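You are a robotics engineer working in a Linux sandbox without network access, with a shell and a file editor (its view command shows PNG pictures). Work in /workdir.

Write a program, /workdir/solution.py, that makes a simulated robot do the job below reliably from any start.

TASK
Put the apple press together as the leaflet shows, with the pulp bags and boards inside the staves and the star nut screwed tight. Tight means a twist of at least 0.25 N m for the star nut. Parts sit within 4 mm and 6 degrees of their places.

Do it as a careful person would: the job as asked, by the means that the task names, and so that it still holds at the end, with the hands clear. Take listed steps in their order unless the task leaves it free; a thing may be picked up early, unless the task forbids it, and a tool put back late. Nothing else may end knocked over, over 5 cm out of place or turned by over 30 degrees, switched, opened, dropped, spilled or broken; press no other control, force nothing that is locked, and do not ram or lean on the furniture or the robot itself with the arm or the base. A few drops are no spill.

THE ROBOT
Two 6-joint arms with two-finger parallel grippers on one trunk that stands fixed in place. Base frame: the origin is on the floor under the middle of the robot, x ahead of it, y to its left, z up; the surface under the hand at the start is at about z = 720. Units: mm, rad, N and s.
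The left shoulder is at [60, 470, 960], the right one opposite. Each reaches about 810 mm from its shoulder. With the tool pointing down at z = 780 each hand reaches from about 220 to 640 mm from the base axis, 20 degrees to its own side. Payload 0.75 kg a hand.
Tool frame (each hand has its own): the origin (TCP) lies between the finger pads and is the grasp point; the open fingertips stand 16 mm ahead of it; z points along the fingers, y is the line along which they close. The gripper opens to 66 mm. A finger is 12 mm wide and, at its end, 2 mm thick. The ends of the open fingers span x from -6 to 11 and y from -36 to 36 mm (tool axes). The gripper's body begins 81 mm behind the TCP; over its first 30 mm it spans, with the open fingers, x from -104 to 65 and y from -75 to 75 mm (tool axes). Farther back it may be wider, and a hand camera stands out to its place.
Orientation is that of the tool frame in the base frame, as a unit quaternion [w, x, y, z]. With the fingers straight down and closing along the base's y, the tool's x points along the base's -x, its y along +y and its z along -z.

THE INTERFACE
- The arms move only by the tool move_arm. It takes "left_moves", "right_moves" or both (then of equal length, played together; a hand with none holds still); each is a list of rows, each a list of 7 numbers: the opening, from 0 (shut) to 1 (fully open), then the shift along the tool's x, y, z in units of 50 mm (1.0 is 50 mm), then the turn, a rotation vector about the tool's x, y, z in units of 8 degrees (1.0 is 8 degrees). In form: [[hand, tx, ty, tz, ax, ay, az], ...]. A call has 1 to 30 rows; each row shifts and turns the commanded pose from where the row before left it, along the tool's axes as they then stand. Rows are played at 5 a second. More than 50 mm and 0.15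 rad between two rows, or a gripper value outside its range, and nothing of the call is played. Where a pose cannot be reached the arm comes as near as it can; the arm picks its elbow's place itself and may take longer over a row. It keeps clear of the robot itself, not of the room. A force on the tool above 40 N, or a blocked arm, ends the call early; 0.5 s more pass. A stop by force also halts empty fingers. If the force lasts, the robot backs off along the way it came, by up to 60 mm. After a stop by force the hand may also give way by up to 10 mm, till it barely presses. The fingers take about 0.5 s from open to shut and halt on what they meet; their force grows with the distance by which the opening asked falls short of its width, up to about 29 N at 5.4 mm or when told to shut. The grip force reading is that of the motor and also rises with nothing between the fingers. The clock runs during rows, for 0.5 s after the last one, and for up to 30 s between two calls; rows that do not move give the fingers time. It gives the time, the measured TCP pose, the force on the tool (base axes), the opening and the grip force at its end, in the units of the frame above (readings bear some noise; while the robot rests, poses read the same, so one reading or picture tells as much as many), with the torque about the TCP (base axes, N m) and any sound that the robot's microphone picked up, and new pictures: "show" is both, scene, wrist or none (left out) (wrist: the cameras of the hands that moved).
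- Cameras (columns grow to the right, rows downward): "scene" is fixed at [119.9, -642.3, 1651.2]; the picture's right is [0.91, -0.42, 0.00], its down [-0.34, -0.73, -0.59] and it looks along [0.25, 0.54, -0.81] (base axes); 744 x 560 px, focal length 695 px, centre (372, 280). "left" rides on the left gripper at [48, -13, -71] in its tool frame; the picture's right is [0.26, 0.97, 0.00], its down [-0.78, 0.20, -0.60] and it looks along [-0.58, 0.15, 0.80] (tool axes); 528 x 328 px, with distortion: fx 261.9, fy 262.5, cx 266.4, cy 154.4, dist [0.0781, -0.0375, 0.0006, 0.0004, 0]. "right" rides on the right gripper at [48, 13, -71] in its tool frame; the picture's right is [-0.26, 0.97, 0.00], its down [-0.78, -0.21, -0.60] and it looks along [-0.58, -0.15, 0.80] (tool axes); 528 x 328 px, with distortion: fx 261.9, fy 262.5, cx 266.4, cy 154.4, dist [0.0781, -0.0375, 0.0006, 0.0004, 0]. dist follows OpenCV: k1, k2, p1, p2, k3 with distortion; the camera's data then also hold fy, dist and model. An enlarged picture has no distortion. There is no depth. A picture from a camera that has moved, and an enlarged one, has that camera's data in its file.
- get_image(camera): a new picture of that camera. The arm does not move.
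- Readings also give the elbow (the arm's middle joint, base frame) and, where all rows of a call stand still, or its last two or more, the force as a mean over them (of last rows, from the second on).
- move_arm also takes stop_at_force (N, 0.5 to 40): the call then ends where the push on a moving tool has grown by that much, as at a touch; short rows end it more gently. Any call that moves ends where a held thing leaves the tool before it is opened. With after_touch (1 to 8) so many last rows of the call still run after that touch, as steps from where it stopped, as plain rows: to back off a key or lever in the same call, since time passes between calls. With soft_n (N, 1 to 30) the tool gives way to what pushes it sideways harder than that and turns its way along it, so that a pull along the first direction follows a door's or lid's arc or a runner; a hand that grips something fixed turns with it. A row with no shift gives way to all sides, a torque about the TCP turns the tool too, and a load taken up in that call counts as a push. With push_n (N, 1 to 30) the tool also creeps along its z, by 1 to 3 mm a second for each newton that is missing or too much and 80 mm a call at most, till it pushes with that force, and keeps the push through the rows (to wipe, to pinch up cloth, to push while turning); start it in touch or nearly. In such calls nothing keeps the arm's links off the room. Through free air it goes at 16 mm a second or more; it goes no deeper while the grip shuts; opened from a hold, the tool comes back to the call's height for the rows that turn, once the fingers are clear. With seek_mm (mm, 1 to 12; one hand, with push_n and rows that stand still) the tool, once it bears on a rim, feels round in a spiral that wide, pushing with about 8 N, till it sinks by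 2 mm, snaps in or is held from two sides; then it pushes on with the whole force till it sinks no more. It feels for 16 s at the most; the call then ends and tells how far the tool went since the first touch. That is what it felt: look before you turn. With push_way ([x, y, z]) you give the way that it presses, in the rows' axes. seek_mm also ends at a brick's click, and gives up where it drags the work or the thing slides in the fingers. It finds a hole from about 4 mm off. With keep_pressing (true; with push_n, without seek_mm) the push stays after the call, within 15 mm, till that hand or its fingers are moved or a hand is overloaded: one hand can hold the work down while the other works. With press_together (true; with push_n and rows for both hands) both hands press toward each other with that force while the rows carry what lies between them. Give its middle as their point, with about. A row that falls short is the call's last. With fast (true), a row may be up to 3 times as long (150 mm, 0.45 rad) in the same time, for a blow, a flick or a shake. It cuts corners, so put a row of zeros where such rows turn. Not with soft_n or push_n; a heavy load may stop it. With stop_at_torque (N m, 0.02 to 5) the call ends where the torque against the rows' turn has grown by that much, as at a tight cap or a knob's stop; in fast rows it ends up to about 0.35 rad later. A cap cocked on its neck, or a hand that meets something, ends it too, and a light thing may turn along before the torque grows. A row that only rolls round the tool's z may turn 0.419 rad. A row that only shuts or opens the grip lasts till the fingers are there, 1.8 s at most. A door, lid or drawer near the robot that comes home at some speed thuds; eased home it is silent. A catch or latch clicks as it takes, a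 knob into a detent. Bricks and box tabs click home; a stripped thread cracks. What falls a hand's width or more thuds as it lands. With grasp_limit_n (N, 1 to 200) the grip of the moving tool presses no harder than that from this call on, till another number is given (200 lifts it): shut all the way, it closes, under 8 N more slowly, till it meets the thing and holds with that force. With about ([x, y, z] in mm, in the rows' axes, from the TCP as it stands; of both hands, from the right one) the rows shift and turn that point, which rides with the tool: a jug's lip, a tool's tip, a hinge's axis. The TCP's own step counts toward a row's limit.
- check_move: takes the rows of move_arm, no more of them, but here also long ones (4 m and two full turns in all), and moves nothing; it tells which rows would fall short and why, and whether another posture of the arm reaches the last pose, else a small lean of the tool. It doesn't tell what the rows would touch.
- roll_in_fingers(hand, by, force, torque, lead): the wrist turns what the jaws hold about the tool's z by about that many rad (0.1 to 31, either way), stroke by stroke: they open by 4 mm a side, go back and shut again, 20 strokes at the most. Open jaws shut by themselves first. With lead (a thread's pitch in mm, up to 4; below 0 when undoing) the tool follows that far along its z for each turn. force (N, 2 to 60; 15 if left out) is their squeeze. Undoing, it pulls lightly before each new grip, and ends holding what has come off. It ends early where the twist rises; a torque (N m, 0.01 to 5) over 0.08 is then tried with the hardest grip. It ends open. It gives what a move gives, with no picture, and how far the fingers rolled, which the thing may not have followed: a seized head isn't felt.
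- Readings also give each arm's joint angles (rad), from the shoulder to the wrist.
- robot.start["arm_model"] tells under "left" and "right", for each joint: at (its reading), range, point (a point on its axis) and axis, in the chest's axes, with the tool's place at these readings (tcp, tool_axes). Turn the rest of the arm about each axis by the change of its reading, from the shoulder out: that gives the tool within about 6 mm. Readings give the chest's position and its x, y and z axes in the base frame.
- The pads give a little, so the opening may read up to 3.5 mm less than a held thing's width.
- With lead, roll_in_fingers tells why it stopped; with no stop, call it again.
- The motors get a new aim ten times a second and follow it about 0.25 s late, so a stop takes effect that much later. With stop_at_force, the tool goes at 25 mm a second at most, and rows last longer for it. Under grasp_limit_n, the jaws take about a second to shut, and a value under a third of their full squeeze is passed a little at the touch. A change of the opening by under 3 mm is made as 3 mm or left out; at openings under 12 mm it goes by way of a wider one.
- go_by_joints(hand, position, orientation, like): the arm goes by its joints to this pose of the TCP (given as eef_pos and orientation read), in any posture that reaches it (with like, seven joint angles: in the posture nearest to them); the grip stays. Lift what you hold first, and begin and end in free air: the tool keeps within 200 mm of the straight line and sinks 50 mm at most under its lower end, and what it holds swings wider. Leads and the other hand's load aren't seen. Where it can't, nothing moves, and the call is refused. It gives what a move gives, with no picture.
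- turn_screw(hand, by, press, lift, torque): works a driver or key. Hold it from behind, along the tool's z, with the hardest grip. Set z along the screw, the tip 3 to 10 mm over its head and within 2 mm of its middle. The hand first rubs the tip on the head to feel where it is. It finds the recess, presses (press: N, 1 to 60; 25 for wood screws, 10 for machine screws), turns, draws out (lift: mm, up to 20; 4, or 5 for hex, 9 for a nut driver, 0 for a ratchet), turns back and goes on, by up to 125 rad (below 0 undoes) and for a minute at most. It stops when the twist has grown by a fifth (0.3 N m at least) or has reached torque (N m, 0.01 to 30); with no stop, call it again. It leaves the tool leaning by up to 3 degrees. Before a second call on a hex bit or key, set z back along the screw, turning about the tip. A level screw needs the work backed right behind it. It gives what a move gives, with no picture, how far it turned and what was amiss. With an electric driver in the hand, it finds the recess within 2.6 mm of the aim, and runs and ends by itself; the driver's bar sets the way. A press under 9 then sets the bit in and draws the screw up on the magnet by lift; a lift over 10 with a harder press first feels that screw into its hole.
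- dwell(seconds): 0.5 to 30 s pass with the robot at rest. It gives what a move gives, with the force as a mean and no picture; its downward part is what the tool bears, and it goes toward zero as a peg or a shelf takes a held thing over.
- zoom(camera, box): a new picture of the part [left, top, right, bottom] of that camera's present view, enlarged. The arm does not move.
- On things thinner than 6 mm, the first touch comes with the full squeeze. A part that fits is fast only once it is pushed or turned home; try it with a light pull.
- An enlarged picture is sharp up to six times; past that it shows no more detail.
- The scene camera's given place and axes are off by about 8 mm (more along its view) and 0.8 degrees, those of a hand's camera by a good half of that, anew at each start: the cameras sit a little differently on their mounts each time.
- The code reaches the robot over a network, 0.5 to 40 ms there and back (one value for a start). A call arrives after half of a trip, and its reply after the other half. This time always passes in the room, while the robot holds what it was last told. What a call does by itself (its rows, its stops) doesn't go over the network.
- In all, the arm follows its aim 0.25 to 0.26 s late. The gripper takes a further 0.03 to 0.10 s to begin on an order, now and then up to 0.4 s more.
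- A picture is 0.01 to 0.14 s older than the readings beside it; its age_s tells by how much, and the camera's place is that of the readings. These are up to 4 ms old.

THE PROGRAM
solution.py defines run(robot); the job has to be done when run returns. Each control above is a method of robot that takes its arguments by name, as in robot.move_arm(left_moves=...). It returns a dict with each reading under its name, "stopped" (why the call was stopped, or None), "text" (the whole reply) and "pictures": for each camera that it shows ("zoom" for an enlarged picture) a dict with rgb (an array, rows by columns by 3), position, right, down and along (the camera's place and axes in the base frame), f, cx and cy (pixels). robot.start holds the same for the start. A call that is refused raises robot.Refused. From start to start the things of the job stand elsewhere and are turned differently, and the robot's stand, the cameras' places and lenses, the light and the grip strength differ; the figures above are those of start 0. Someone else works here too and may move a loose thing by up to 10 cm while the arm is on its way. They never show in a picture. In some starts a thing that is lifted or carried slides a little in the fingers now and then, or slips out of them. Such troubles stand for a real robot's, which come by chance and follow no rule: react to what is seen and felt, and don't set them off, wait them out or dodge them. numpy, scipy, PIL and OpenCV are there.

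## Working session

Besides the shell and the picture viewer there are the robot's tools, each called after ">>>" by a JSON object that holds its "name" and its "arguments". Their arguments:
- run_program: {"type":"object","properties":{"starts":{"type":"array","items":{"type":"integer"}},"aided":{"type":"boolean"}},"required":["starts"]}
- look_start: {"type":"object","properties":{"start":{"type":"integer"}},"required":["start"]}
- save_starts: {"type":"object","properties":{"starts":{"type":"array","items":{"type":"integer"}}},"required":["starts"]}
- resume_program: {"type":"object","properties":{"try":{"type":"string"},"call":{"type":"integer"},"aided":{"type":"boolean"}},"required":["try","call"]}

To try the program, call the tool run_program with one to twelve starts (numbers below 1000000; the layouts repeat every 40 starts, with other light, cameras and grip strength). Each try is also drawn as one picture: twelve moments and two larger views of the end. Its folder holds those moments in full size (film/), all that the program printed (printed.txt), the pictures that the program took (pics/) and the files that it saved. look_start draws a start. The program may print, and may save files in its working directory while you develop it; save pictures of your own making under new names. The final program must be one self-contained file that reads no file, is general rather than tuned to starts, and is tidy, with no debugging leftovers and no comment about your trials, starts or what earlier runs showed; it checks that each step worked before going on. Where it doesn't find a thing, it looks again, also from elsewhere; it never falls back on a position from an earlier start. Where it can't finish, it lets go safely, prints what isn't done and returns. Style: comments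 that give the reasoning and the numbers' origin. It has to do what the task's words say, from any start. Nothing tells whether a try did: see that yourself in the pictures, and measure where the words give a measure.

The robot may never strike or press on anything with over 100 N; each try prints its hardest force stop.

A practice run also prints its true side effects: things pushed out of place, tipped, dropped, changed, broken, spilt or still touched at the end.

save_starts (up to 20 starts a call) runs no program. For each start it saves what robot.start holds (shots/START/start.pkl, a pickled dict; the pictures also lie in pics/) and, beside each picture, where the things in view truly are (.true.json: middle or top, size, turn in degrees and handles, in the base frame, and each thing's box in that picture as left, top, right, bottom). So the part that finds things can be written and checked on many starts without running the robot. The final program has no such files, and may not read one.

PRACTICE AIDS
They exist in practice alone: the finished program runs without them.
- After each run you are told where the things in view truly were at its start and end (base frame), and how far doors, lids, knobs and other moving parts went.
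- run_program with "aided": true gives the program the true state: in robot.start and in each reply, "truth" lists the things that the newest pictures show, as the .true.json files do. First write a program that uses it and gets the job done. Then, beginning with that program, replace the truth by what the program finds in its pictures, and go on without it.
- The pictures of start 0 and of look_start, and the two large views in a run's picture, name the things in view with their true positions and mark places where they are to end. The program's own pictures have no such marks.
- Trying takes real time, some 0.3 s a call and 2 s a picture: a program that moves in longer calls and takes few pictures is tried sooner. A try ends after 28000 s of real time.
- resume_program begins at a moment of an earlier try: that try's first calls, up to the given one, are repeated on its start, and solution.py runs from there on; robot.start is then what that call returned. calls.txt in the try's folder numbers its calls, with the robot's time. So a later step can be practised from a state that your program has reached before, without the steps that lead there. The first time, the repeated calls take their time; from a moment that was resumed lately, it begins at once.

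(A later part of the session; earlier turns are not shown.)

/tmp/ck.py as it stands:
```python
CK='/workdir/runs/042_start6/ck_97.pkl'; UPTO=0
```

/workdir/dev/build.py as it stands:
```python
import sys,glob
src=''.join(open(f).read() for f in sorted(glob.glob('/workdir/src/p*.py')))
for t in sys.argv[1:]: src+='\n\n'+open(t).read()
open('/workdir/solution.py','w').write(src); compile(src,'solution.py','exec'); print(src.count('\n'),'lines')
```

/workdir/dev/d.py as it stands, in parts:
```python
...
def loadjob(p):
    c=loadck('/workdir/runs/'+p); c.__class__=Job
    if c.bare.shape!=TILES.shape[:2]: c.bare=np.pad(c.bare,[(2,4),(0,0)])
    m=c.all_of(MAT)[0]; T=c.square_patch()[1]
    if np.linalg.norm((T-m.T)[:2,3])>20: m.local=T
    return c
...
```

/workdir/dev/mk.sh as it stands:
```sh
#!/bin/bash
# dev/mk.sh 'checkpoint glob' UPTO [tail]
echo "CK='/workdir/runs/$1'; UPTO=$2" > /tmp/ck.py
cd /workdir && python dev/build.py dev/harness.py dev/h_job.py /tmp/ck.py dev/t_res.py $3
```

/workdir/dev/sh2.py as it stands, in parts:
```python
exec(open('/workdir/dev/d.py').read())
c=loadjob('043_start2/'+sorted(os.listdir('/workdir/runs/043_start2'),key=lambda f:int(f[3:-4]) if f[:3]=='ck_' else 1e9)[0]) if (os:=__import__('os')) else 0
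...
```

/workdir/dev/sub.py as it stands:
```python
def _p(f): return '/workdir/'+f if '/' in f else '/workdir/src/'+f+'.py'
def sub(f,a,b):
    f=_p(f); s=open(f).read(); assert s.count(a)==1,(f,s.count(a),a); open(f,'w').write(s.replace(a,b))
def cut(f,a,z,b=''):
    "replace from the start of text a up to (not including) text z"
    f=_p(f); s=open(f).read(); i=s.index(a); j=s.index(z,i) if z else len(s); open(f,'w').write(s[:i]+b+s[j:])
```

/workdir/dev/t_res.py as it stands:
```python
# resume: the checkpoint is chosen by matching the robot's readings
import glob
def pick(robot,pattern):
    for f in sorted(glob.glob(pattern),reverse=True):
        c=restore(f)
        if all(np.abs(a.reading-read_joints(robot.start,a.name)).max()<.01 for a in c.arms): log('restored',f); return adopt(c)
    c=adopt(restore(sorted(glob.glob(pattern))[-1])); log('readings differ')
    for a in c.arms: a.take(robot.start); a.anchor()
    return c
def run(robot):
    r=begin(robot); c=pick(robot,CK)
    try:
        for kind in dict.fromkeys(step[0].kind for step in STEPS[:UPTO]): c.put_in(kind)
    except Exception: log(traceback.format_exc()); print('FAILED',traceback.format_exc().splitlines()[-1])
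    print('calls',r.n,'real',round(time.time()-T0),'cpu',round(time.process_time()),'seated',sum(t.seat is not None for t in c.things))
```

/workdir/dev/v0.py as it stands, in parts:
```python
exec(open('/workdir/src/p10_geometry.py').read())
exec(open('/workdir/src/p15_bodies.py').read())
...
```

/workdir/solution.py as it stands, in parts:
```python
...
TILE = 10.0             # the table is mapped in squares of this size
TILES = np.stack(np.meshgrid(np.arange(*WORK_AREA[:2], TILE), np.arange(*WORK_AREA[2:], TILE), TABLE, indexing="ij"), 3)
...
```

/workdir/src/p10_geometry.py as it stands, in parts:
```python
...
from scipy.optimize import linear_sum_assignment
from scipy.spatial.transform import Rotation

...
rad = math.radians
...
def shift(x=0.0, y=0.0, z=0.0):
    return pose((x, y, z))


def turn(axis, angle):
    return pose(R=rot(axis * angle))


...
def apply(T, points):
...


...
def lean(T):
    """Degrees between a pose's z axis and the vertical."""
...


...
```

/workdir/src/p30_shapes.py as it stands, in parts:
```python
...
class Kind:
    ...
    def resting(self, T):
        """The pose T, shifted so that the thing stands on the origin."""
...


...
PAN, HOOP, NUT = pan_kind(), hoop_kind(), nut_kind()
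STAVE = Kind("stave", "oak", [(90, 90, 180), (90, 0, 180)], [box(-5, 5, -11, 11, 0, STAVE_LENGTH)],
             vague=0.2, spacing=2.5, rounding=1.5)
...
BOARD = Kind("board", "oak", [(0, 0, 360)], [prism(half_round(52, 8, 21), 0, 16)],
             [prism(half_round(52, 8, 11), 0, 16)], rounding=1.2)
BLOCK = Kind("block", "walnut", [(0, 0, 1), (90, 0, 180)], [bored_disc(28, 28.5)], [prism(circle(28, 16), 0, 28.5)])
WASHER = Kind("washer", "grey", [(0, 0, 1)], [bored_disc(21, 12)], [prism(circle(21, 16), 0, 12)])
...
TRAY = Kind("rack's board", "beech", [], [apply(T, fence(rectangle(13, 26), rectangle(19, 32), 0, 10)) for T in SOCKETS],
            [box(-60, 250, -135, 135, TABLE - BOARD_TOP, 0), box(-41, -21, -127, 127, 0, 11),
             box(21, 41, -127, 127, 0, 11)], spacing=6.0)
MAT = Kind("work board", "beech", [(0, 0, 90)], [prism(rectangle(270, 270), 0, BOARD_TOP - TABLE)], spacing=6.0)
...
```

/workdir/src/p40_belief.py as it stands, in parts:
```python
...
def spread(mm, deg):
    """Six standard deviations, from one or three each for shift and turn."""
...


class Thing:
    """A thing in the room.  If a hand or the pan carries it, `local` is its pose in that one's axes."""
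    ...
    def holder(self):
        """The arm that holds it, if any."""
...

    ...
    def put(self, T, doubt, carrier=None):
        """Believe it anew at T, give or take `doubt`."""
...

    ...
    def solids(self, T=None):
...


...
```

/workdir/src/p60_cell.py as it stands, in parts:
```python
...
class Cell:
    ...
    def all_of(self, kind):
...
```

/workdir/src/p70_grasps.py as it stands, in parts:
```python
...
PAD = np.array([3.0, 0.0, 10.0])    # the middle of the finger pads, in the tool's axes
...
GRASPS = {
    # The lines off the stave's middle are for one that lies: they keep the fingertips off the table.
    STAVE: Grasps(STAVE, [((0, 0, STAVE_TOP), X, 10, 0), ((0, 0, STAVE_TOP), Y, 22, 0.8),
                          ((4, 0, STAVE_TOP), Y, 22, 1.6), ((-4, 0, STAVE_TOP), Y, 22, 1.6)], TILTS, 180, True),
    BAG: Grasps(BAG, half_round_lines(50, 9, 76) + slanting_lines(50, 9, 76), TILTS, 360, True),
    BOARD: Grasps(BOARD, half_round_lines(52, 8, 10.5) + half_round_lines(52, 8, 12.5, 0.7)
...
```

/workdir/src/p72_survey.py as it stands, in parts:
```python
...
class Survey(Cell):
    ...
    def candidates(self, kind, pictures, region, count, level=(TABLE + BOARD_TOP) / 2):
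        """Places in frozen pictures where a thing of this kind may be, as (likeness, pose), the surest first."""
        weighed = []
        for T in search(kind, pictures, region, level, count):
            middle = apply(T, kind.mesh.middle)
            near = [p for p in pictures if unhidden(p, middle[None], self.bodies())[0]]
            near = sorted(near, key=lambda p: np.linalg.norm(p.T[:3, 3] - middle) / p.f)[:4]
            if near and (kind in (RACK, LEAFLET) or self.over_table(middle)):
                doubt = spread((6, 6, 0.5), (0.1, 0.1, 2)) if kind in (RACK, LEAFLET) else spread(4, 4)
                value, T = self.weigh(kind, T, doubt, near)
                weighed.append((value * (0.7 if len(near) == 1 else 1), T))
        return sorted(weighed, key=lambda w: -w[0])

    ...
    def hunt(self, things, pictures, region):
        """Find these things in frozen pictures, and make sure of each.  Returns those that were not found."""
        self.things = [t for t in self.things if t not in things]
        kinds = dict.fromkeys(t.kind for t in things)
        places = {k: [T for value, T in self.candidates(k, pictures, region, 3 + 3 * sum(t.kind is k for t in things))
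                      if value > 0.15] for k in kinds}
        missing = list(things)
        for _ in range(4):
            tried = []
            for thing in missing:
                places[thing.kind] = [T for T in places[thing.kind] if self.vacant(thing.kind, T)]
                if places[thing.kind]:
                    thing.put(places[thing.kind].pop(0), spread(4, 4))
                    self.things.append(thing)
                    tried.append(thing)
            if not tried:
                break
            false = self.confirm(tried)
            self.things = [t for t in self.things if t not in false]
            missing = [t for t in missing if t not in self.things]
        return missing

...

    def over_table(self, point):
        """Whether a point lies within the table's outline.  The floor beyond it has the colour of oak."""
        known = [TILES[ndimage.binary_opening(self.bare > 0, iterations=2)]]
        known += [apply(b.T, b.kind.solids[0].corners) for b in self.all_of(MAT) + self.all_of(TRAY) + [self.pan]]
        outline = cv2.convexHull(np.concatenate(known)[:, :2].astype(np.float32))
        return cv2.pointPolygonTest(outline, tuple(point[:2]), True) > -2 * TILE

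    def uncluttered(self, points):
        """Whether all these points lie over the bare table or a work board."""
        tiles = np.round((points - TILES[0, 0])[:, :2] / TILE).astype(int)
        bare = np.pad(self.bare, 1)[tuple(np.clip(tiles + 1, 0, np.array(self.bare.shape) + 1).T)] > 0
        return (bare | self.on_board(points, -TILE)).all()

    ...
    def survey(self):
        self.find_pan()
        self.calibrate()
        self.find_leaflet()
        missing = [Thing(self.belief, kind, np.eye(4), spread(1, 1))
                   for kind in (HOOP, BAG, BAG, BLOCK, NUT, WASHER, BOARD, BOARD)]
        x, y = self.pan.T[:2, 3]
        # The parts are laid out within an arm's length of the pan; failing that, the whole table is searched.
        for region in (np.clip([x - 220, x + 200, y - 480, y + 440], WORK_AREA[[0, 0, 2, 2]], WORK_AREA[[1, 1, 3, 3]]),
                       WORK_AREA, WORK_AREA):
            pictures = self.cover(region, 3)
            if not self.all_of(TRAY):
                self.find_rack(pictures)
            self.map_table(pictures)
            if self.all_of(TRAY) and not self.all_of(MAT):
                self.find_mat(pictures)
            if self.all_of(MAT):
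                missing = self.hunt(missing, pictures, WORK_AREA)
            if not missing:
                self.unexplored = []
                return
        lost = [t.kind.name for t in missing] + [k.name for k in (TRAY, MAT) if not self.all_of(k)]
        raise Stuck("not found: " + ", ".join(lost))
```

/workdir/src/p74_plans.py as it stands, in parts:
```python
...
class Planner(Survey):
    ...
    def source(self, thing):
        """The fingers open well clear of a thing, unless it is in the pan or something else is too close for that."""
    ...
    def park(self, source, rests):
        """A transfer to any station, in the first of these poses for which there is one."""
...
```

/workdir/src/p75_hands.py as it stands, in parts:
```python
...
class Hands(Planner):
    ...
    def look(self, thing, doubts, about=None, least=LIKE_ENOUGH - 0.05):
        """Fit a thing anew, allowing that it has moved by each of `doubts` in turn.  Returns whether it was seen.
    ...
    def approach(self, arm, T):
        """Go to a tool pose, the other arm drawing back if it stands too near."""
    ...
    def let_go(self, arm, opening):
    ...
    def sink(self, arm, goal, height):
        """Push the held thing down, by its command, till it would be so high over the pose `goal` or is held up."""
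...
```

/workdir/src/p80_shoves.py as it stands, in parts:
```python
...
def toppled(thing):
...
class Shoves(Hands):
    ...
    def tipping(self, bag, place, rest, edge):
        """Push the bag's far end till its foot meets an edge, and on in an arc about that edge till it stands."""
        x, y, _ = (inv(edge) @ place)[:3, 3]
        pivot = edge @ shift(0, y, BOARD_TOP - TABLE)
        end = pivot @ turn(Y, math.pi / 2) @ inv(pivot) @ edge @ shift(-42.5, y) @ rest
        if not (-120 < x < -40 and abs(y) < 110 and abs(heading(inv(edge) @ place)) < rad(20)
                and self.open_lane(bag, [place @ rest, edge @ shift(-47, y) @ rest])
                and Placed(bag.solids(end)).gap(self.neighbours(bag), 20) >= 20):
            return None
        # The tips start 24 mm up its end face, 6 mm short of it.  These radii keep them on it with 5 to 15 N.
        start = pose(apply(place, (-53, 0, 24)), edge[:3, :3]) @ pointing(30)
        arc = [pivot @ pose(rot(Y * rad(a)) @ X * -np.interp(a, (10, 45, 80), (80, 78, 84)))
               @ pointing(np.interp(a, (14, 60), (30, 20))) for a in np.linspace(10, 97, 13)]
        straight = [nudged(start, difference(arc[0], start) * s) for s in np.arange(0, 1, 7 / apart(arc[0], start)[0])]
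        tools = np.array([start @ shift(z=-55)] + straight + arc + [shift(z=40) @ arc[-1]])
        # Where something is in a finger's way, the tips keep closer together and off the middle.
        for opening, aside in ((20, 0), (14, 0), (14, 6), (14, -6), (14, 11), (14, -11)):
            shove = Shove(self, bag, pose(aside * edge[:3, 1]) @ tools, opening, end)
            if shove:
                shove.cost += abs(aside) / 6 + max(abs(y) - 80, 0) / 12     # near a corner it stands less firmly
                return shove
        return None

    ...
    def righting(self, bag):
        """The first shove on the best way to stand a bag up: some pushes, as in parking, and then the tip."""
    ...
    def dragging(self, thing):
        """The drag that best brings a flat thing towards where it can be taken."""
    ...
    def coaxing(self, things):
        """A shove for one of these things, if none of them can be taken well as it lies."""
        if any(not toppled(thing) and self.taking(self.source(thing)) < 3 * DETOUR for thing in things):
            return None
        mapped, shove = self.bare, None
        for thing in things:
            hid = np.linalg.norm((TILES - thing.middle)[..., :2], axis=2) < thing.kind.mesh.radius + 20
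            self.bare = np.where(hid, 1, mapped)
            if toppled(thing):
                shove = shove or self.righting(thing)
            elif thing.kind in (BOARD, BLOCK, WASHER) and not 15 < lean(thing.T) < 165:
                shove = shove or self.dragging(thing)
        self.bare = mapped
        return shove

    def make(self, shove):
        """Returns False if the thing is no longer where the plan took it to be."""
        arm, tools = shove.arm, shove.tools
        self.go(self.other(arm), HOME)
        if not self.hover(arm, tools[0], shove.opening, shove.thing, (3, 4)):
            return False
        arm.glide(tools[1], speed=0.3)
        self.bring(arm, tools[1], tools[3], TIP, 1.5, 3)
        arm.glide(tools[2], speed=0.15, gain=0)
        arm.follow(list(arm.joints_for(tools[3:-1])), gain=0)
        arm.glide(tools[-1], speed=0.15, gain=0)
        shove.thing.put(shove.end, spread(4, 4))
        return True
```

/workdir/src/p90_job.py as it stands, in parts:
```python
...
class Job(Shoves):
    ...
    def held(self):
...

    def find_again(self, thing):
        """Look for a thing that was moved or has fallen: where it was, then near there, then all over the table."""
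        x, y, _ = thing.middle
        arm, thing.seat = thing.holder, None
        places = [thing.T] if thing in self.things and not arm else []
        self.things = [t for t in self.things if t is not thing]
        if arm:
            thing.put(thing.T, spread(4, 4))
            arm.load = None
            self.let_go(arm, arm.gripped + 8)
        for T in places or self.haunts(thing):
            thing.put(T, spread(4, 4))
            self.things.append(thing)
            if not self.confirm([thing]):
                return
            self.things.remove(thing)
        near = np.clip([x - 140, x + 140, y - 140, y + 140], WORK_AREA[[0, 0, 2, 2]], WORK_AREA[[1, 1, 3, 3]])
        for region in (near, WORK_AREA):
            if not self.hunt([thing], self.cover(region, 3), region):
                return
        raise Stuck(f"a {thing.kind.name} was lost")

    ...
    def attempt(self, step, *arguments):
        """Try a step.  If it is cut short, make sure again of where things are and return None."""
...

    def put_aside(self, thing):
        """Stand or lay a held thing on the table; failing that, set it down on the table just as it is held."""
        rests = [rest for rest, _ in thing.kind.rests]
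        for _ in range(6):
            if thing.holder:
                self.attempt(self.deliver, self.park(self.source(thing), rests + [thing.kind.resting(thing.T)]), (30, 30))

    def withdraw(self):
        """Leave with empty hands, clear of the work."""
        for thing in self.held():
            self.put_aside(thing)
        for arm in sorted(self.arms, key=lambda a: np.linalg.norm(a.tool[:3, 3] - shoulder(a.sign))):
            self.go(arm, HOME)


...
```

```bash
cd /workdir && python - <<'E'
exec(open('/workdir/dev/sub.py').read())
sub('p90_job','''    def find_again(self, thing):
        """Look for a thing that was moved or has fallen: where it was, then near there, then all over the table."""
        x, y, _ = thing.middle
''','''    def find_in_hand(self, thing):
        """Look for a held thing that may have swung far round between the pads.  Returns whether it was seen."""
        arm, before = thing.holder, thing.local
        for degrees in (25, -25, 50, -50, 0):
            thing.put(arm.tool @ shift(*PAD) @ turn(Y, rad(degrees)) @ shift(*-PAD) @ before, spread(1, 1), arm)
            if self.look(thing, [spread((5, 1, 5), (2, 9, 2))], arm.tool @ shift(*PAD), least=0.4):
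                return True
        return False

    def set_down(self, thing):
        """Put a held thing on the table by feel: standing or lying if it can be, or else just as it is held."""
        arm, rests = thing.holder, [rest for rest, _ in thing.kind.rests] + [thing.kind.resting(thing.T)]
        transfer = self.park(self.source(thing), rests)
        self.approach(arm, transfer.target.way[-1] @ transfer.goal @ transfer.grasp)
        self.sink(arm, transfer.goal, -2.0)
        self.let_go(arm, arm.gripped + 12)

    def find_again(self, thing):
        """Look for a thing that was moved or has fallen: where it was, then near there, then all over the table."""
        if thing.holder and not thing.holder.dropped:
            if self.find_in_hand(thing):
                return
            self.set_down(thing)
        x, y, _ = thing.middle
''')
cut('p90_job','    def put_aside(self','    def withdraw(self')
sub('p90_job','''        for thing in self.held():
            self.put_aside(thing)
''','''        for _ in range(4):
            for thing in self.held():
                self.attempt(self.set_down, thing)
''')
E
echo "def run(robot):
    r=begin(robot); c=pick(robot,CK)
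    try:
        things=c.loose(KIND)
        if KIND is BAG: things=[t for t in things if toppled(t)]
        for th in things:
            for k in range(7):
                s=c.coaxing([th])
                if not s: break
                if c.make(s): c.find_again(th)
                log('now',th.middle,th.T[:3,2])
    except Exception: log(traceback.format_exc()); print('FAILED',traceback.format_exc().splitlines()[-1])
" > dev/x_coax.py; cp dev/x_coax.py /tmp/x.py; echo "KIND=BAG" >> /tmp/x.py; dev/mk.sh '042_start7/ck_100.pkl' 1 /tmp/x.py
```

```text
3043 lines
```

>>> {"name": "resume_program", "arguments": {"try": "042_start7", "call": 100}}

```text
start 7: the program ran to its end; ended at 205 s after 15 calls; force stops 0; side effects: none; picture: runs/061_start7/film.png
truly, at the start (base frame, mm): apple press pan middle [475.0, 73.0, 810.0], turned -85.0 degrees; oak stave middle [372.0, 440.0, 789.0], turned -90.0 degrees; oak stave middle [372.0, 396.0, 789.0], turned -90.0 degrees; oak stave middle [372.0, 352.0, 789.0], turned -90.0 degrees; oak stave middle [372.0, 308.0, 789.0], turned -90.0 degrees; oak stave middle [372.0, 264.0, 789.0], turned -90.0 degrees; oak stave middle [372.0, 220.0, 789.0], turned -90.0 degrees; oak stave middle [434.0, 440.0, 789.0], turned -90.0 degrees; oak stave middle [434.0, 352.0, 789.0], turned -90.0 degrees; oak stave middle [434.0, 308.0, 789.0], turned -90.0 degrees; oak stave middle [434.0, 264.0, 789.0], turned -90.0 degrees; oak stave middle [434.0, 220.0, 789.0], turned -90.0 degrees; basket hoop middle [555.0, 407.0, 751.0], turned 18.0 degrees; pulp bag middle [351.0, -83.0, 771.0], turned 0.0 degrees; half-round pressing board middle [574.0, -142.0, 737.0], turned -87.0 degrees; pulp bag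 middle [367.0, -427.0, 741.0], turned 18.0 degrees
truly, at the end (base frame, mm): apple press pan middle [475.0, 73.0, 810.0], turned -85.0 degrees; oak stave middle [372.0, 440.0, 789.0], turned -90.0 degrees; oak stave middle [372.0, 396.0, 789.0], turned -90.0 degrees; oak stave middle [372.0, 352.0, 789.0], turned -90.0 degrees; oak stave middle [372.0, 308.0, 789.0], turned -90.0 degrees; oak stave middle [372.0, 264.0, 789.0], turned -90.0 degrees; oak stave middle [372.0, 220.0, 789.0], turned -90.0 degrees; oak stave middle [434.0, 440.0, 789.0], turned -90.0 degrees; oak stave middle [434.0, 396.0, 789.0], turned -90.0 degrees; oak stave middle [434.0, 352.0, 789.0], turned -90.0 degrees; oak stave middle [434.0, 308.0, 789.0], turned -90.0 degrees; oak stave middle [434.0, 264.0, 789.0], turned -90.0 degrees; oak stave middle [434.0, 220.0, 789.0], turned -90.0 degrees; basket hoop middle [555.0, 407.0, 751.0], turned 18.0 degrees; pulp bag middle [351.0, -83.0, 771.0], turned 0.0 degrees; half-round pressing board middle [574.0, -142.0, 737.0], turned -87.0 degrees
```

```bash
cd /workdir && cat runs/061_start7/printed.txt; grep -v "  fit" runs/061_start7/log.txt | sed -E 's/ +/ /g' | cut -c1-170 | tail -30
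```

```text
 100 178 restored /workdir/runs/042_start7/ck_100.pkl
 108 191 bring (tool axes) [-0.21 -0.96 0.77] -> [-0.21 -0.96 0.77] 0
 111 199 make True right bag cost 0.14 w 44.00 end [ 367.64 -499.41 743.61] lean 88.52 axis [-0.23 -0.97 0.03] F [-0.5 -0.5 -4.5]
 111 199 LOST bag [ 367.64 -499.41 743.61] 
 115 0 confirm ['bag'] false: []
 115 0 FOUND bag [ 366.39 -495.35 740.42] lean 89.74
 115 0 now [ 366.39 -495.35 740.42] [-0.23 -0.97 0. ]
```

```bash
cd /workdir && python - <<'E'
exec(open('/workdir/dev/sub.py').read())
sub('p10_geometry','from scipy.spatial.transform','from scipy.spatial import ConvexHull\nfrom scipy.spatial.transform')
cut('p72_survey','    def over_table(self','    def uncluttered(self','''    def off_table(self, points):
        """How far (mm) points lie outside the table's outline.  The floor out there has the colour of oak."""
        known = [TILES[ndimage.binary_opening(self.bare > 0, iterations=2)]]
        known += [apply(b.T, b.kind.solids[0].corners) for b in self.all_of(MAT) + self.all_of(TRAY) + [self.pan]]
        sides = ConvexHull(np.concatenate(known)[:, :2]).equations
        return (points[..., :2] @ sides[:, :2].T + sides[:, 2]).max(-1)

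    def map_under(self, parts):
        """What these hid of the table is bare as well."""
        table = self.off_table(TILES) < 0
        for part in parts:
            self.bare[table & (np.linalg.norm((TILES - part.middle)[..., :2], axis=2) < part.kind.mesh.radius + 20)] = 1

''')
sub('p72_survey','self.over_table(middle)','self.off_table(middle) < 2 * TILE')
sub('p72_survey','''        missing = [Thing(self.belief, kind, np.eye(4), spread(1, 1))
                   for kind in (HOOP,''','''        missing = parts = [Thing(self.belief, kind, np.eye(4), spread(1, 1))
                           for kind in (HOOP,''')
sub('p72_survey','''                self.unexplored = []
''','''                self.map_under(parts)
                self.unexplored = []
''')
cut('p80_shoves','        mapped, shove = self.bare, None','    def make(self','''        for thing in things:
            flat = thing.kind in (BOARD, BLOCK, WASHER) and not 15 < lean(thing.T) < 165
            shove = self.righting(thing) if toppled(thing) else flat and self.dragging(thing)
            if shove:
                return shove
        return None

''')
sub('dev/h_job.py',"c.bare=np.pad(c.bare,[(2,4),(0,0)])","c.bare=np.pad(c.bare,[(2,4),(0,0)]); c.map_under([t for t in c.things if t.kind in GRASPS and t.kind is not STAVE])")
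sub('dev/d.py',"c.bare=np.pad(c.bare,[(2,4),(0,0)])","c.bare=np.pad(c.bare,[(2,4),(0,0)]); c.map_under([t for t in c.things if t.kind in GRASPS and t.kind is not STAVE])")
E
dev/mk.sh '042_start7/ck_100.pkl' 1 /tmp/x.py
```

```text
3047 lines
```

>>> {"name": "resume_program", "arguments": {"try": "042_start7", "call": 100}}

```text
start 7: the program ran to its end; ended at 298 s after 80 calls; force stops 0; side effects: none; picture: runs/062_start7/film.png
truly, at the start (base frame, mm): apple press pan middle [475.0, 73.0, 810.0], turned -85.0 degrees; oak stave middle [372.0, 440.0, 789.0], turned -90.0 degrees; oak stave middle [372.0, 396.0, 789.0], turned -90.0 degrees; oak stave middle [372.0, 352.0, 789.0], turned -90.0 degrees; oak stave middle [372.0, 308.0, 789.0], turned -90.0 degrees; oak stave middle [372.0, 264.0, 789.0], turned -90.0 degrees; oak stave middle [372.0, 220.0, 789.0], turned -90.0 degrees; oak stave middle [434.0, 440.0, 789.0], turned -90.0 degrees; oak stave middle [434.0, 352.0, 789.0], turned -90.0 degrees; oak stave middle [434.0, 308.0, 789.0], turned -90.0 degrees; oak stave middle [434.0, 264.0, 789.0], turned -90.0 degrees; oak stave middle [434.0, 220.0, 789.0], turned -90.0 degrees; basket hoop middle [555.0, 407.0, 751.0], turned 18.0 degrees; pulp bag middle [351.0, -83.0, 771.0], turned 0.0 degrees; half-round pressing board middle [574.0, -142.0, 737.0], turned -87.0 degrees; pulp bag middle [367.0, -427.0, 741.0], turned 18.0 degrees
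truly, at the end (base frame, mm): apple press pan middle [475.0, 73.0, 810.0], turned -85.0 degrees; oak stave middle [372.0, 440.0, 789.0], turned -90.0 degrees; oak stave middle [372.0, 396.0, 789.0], turned -90.0 degrees; oak stave middle [372.0, 352.0, 789.0], turned -90.0 degrees; oak stave middle [372.0, 308.0, 789.0], turned -90.0 degrees; oak stave middle [372.0, 264.0, 789.0], turned -90.0 degrees; oak stave middle [372.0, 220.0, 789.0], turned -90.0 degrees; oak stave middle [434.0, 440.0, 789.0], turned -90.0 degrees; oak stave middle [434.0, 396.0, 789.0], turned -90.0 degrees; oak stave middle [434.0, 352.0, 789.0], turned -90.0 degrees; oak stave middle [434.0, 308.0, 789.0], turned -90.0 degrees; oak stave middle [434.0, 264.0, 789.0], turned -90.0 degrees; oak stave middle [434.0, 220.0, 789.0], turned -90.0 degrees; basket hoop middle [555.0, 407.0, 751.0], turned 18.0 degrees; pulp bag middle [351.0, -81.0, 771.0], turned -1.0 degrees; half-round pressing board middle [574.0, -141.0, 737.0], turned -87.0 degrees
```

```bash
cd /workdir && cat runs/062_start7/printed.txt; grep -v "  fit" runs/062_start7/log.txt | sed -E 's/ +/ /g' | cut -c1-170 | tail -30
```

```text
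 100 178 restored /workdir/runs/042_start7/ck_100.pkl
 108 191 bring (tool axes) [ 0.16 -0.91 0.93] -> [ 0.16 -0.91 0.93] 0
 111 199 make True right bag cost 0.14 w 44.00 end [ 367.64 -499.41 743.61] lean 88.52 axis [-0.23 -0.97 0.03] F [-0.7 -0.6 -4.5]
 111 199 LOST bag [ 367.64 -499.41 743.61] 
 115 0 confirm ['bag'] false: []
 115 0 FOUND bag [ 367.06 -494.21 740.47] lean 89.70
 115 0 now [ 367.06 -494.21 740.47] [-0.22 -0.98 0.01]
 121 215 bring (tool axes) [-1.44 1.26 0.62] -> [-1.44 1.26 0.62] 0
 124 223 make True right bag cost 0.14 w 44.00 end [ 382.49 -425.93 740.74] lean 89.70 axis [-0.22 -0.98 0.01] F [-1.3 0.7 -4.2]
 124 223 LOST bag [ 382.49 -425.93 740.74] 
 128 0 confirm ['bag'] false: []
 128 0 FOUND bag [ 383.05 -429.74 740.52] lean 89.73
 128 0 now [ 383.05 -429.74 740.52] [-0.22 -0.98 0. ]
 139 238 bring (tool axes) [-0.02 1.59 0.22] -> [-0.34 -1.45 -0.88] 3
 142 246 make True right bag cost 2.52 w 20.00 end [ 379.65 -346.39 771.5 ] lean 0.27 axis [-0. 0. 1.] F [-1.2 1. -4.1]
 142 246 LOST bag [ 379.65 -346.39 771.5 ] 
 146 0 confirm ['bag'] false: ['bag']
 162 0 cover 8
 162 0 candidates bag 0.56 (385,-414) l88 | 0.38 (395,-414) l91 | 0.36 (397,-414) l92 | 0.23 (390,-396) l94 | 0.10 (395,-391) l4
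 166 0 confirm ['bag'] false: []
 166 0 FOUND bag [ 385.75 -413.07 740.52] lean 89.79
 166 0 now [ 385.75 -413.07 740.52] [-0.09 -1. 0. ]
 173 287 bring (tool axes) [-0.77 0.45 -0.34] -> [-0.77 0.45 -0.34] 0
 176 294 make True right bag cost 2.24 w 20.00 end [ 383.03 -346.29 771.5 ] lean 0.21 axis [-0. 0. 1.] F [ 0.3 0.8 -5. ]
 176 294 LOST bag [ 383.03 -346.29 771.5 ] 
 180 0 confirm ['bag'] false: []
 180 0 FOUND bag [ 386.37 -345.94 771.54] lean 0.19
 180 0 now [ 386.37 -345.94 771.54] [-0. -0. 1.]
```

```bash
cd /workdir && python - <<'E'
exec(open('/workdir/dev/sub.py').read())
sub('p80_shoves','max(abs(y) - 80, 0) / 12 ','max(abs(y) - 75, 0) / 10 ')
E
dev/mk.sh '042_start15/ck_95.pkl' 1 /tmp/x.py
```

```text
3047 lines
```

>>> {"name": "resume_program", "arguments": {"try": "042_start15", "call": 95}}

```text
start 15: the program ran to its end; ended at 174 s after 5 calls; force stops 0; side effects: none; picture: runs/063_start15/film.png
truly, at the start (base frame, mm): apple press pan middle [376.0, -32.0, 810.0], turned -95.0 degrees; oak stave middle [255.0, 337.0, 789.0], turned -87.0 degrees; oak stave middle [257.0, 293.0, 789.0], turned -87.0 degrees; oak stave middle [259.0, 249.0, 789.0], turned -87.0 degrees; oak stave middle [261.0, 205.0, 789.0], turned -87.0 degrees; oak stave middle [264.0, 161.0, 789.0], turned -87.0 degrees; oak stave middle [266.0, 117.0, 789.0], turned -87.0 degrees; oak stave middle [317.0, 340.0, 789.0], turned -87.0 degrees; oak stave middle [319.0, 296.0, 789.0], turned -87.0 degrees; oak stave middle [321.0, 252.0, 789.0], turned -87.0 degrees; oak stave middle [323.0, 208.0, 789.0], turned -87.0 degrees; oak stave middle [325.0, 164.0, 789.0], turned -87.0 degrees; oak stave middle [327.0, 120.0, 789.0], turned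 -87.0 degrees; basket hoop middle [437.0, 292.0, 751.0], turned -160.0 degrees; pulp bag middle [264.0, -113.0, 742.0], turned -4.0 degrees; half-round pressing board middle [454.0, -219.0, 737.0], turned -171.0 degrees
truly, at the end (base frame, mm): apple press pan middle [376.0, -32.0, 810.0], turned -95.0 degrees; oak stave middle [259.0, 249.0, 789.0], turned -87.0 degrees; oak stave middle [261.0, 205.0, 789.0], turned -87.0 degrees; oak stave middle [264.0, 161.0, 789.0], turned -87.0 degrees; oak stave middle [266.0, 117.0, 789.0], turned -87.0 degrees; oak stave middle [317.0, 340.0, 789.0], turned -87.0 degrees; oak stave middle [319.0, 296.0, 789.0], turned -87.0 degrees; oak stave middle [321.0, 252.0, 789.0], turned -87.0 degrees; oak stave middle [323.0, 208.0, 789.0], turned -87.0 degrees; oak stave middle [325.0, 164.0, 789.0], turned -87.0 degrees; oak stave middle [327.0, 120.0, 789.0], turned -87.0 degrees; basket hoop middle [437.0, 292.0, 751.0], turned -160.0 degrees; pulp bag middle [264.0, -113.0, 742.0], turned -4.0 degrees; half-round pressing board middle [454.0, -219.0, 737.0], turned -171.0 degrees; pulp bag middle [279.0, -379.0, 771.0], turned -88.0 degrees; half-round pressing board middle [502.0, -426.0, 737.0], turned 153.0 degrees
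```

```bash
cd /workdir && cat runs/063_start15/printed.txt; grep -v "  fit" runs/063_start15/log.txt | sed -E 's/ +/ /g' | cut -c1-170 | tail -30; cp dev/x_coax.py /tmp/x6.py; echo "KIND=BOARD" >> /tmp/x6.py; dev/mk.sh '042_start6/ck_97.pkl' 1 /tmp/x6.py
```

```text
 95 162 restored /workdir/runs/042_start15/ck_95.pkl
 100 0 make False right bag cost 4.33 w 14.00 end [ 268.2 -191.67 771.5 ] lean 0.12 axis [-0. 0. 1.] F [-2.9 -9.4 1.2]
 100 0 now [ 265.63 -108.04 741.55] [ 0.06 1. -0.01]
3047 lines
```

>>> {"name": "resume_program", "arguments": {"try": "042_start6", "call": 97}}

```text
start 6: the program ran to its end; ended at 259 s after 50 calls; force stops 0; side effects: none; picture: runs/064_start6/film.png
truly, at the start (base frame, mm): apple press pan middle [535.0, 58.0, 810.0], turned 108.0 degrees; oak stave middle [472.0, 447.0, 789.0], turned -85.0 degrees; oak stave middle [476.0, 404.0, 789.0], turned -85.0 degrees; oak stave middle [480.0, 360.0, 789.0], turned -85.0 degrees; oak stave middle [484.0, 316.0, 789.0], turned -85.0 degrees; oak stave middle [488.0, 272.0, 789.0], turned -85.0 degrees; oak stave middle [492.0, 228.0, 789.0], turned -85.0 degrees; oak stave middle [534.0, 453.0, 789.0], turned -85.0 degrees; oak stave middle [538.0, 409.0, 789.0], turned -85.0 degrees; oak stave middle [542.0, 365.0, 789.0], turned -85.0 degrees; oak stave middle [546.0, 322.0, 789.0], turned -85.0 degrees; oak stave middle [550.0, 278.0, 789.0], turned -85.0 degrees; oak stave middle [554.0, 234.0, 789.0], turned -85.0 degrees; basket hoop middle [642.0, 325.0, 751.0], turned -174.0 degrees; pulp bag middle [475.0, -147.0, 771.0], turned -92.0 degrees; half-round pressing board middle [675.0, -139.0, 737.0], turned 85.0 degrees
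truly, at the end (base frame, mm): apple press pan middle [535.0, 58.0, 810.0], turned 108.0 degrees; oak stave middle [472.0, 447.0, 789.0], turned -85.0 degrees; oak stave middle [476.0, 404.0, 789.0], turned -85.0 degrees; oak stave middle [480.0, 360.0, 789.0], turned -85.0 degrees; oak stave middle [484.0, 316.0, 789.0], turned -85.0 degrees; oak stave middle [488.0, 272.0, 789.0], turned -85.0 degrees; oak stave middle [492.0, 228.0, 789.0], turned -85.0 degrees; oak stave middle [534.0, 453.0, 789.0], turned -85.0 degrees; oak stave middle [538.0, 409.0, 789.0], turned -85.0 degrees; oak stave middle [542.0, 365.0, 789.0], turned -85.0 degrees; oak stave middle [546.0, 322.0, 789.0], turned -85.0 degrees; oak stave middle [550.0, 278.0, 789.0], turned -85.0 degrees; oak stave middle [554.0, 234.0, 789.0], turned -85.0 degrees; basket hoop middle [642.0, 325.0, 751.0], turned -174.0 degrees; pulp bag middle [475.0, -147.0, 771.0], turned -92.0 degrees; half-round pressing board middle [644.0, -184.0, 737.0], turned 86.0 degrees
```

```bash
cd /workdir && cat runs/064_start6/printed.txt; grep -v "  fit" runs/064_start6/log.txt | sed -E 's/ +/ /g' | cut -c1-170 | tail -40
```

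```text
 97 172 restored /workdir/runs/042_start6/ck_97.pkl
 106 190 bring (tool axes) [-0.44 -4.97 -2.86] -> [ 0.43 -0.64 -0.18] 1
 109 199 make True right board cost 0.44 w 22.05 end [ 623.75 -214.48 736.89] lean 0.82 axis [-0.01 0. 1. ] F [ 6.9 2.3 -3.8]
 109 199 LOST board [ 623.75 -214.48 736.89] 
 113 0 confirm ['board'] false: ['board']
 127 0 cover 7
 127 0 candidates board 0.50 (645,-174) l1 | 0.25 (507,-306) l4 | 0.13 (530,-157) l5
 131 0 confirm ['board'] false: []
 131 0 FOUND board [ 645.66 -176.78 736.95] lean 0.17
 131 0 now [ 645.66 -176.78 736.95] [-0. 0. 1.]
 140 247 bring (tool axes) [-0.67 -2.33 -1.42] -> [-0.59 0.3 1.17] 3
 143 255 make True right board cost 0.23 w 25.56 end [ 646.68 -347.78 735.24] lean 10.98 axis [0.19 0. 0.98] F [-0.1 0.6 -3.9]
 143 255 LOST board [ 646.68 -347.78 735.24] 
 147 0 confirm ['board'] false: []
 147 0 FOUND board [ 657.42 -339.32 737.04] lean 0.06
 147 0 now [ 657.42 -339.32 737.04] [0. 0. 1.]
```

```bash
cd /workdir && wc -l src/*.py && ls runs | tail -10
```

```text
   102 src/p10_geometry.py
   165 src/p15_bodies.py
    73 src/p20_kinematics.py
   126 src/p30_shapes.py
   132 src/p40_belief.py
   302 src/p45_pictures.py
   241 src/p50_arm.py
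   166 src/p60_cell.py
    73 src/p65_search.py
   179 src/p70_grasps.py
   408 src/p72_survey.py
   170 src/p74_plans.py
   279 src/p75_hands.py
   200 src/p80_shoves.py
   248 src/p90_job.py
  2864 total
055_start7
056_start7
057_start7
058_start7
059_start7
060_start6
061_start7
062_start7
063_start15
064_start6
```

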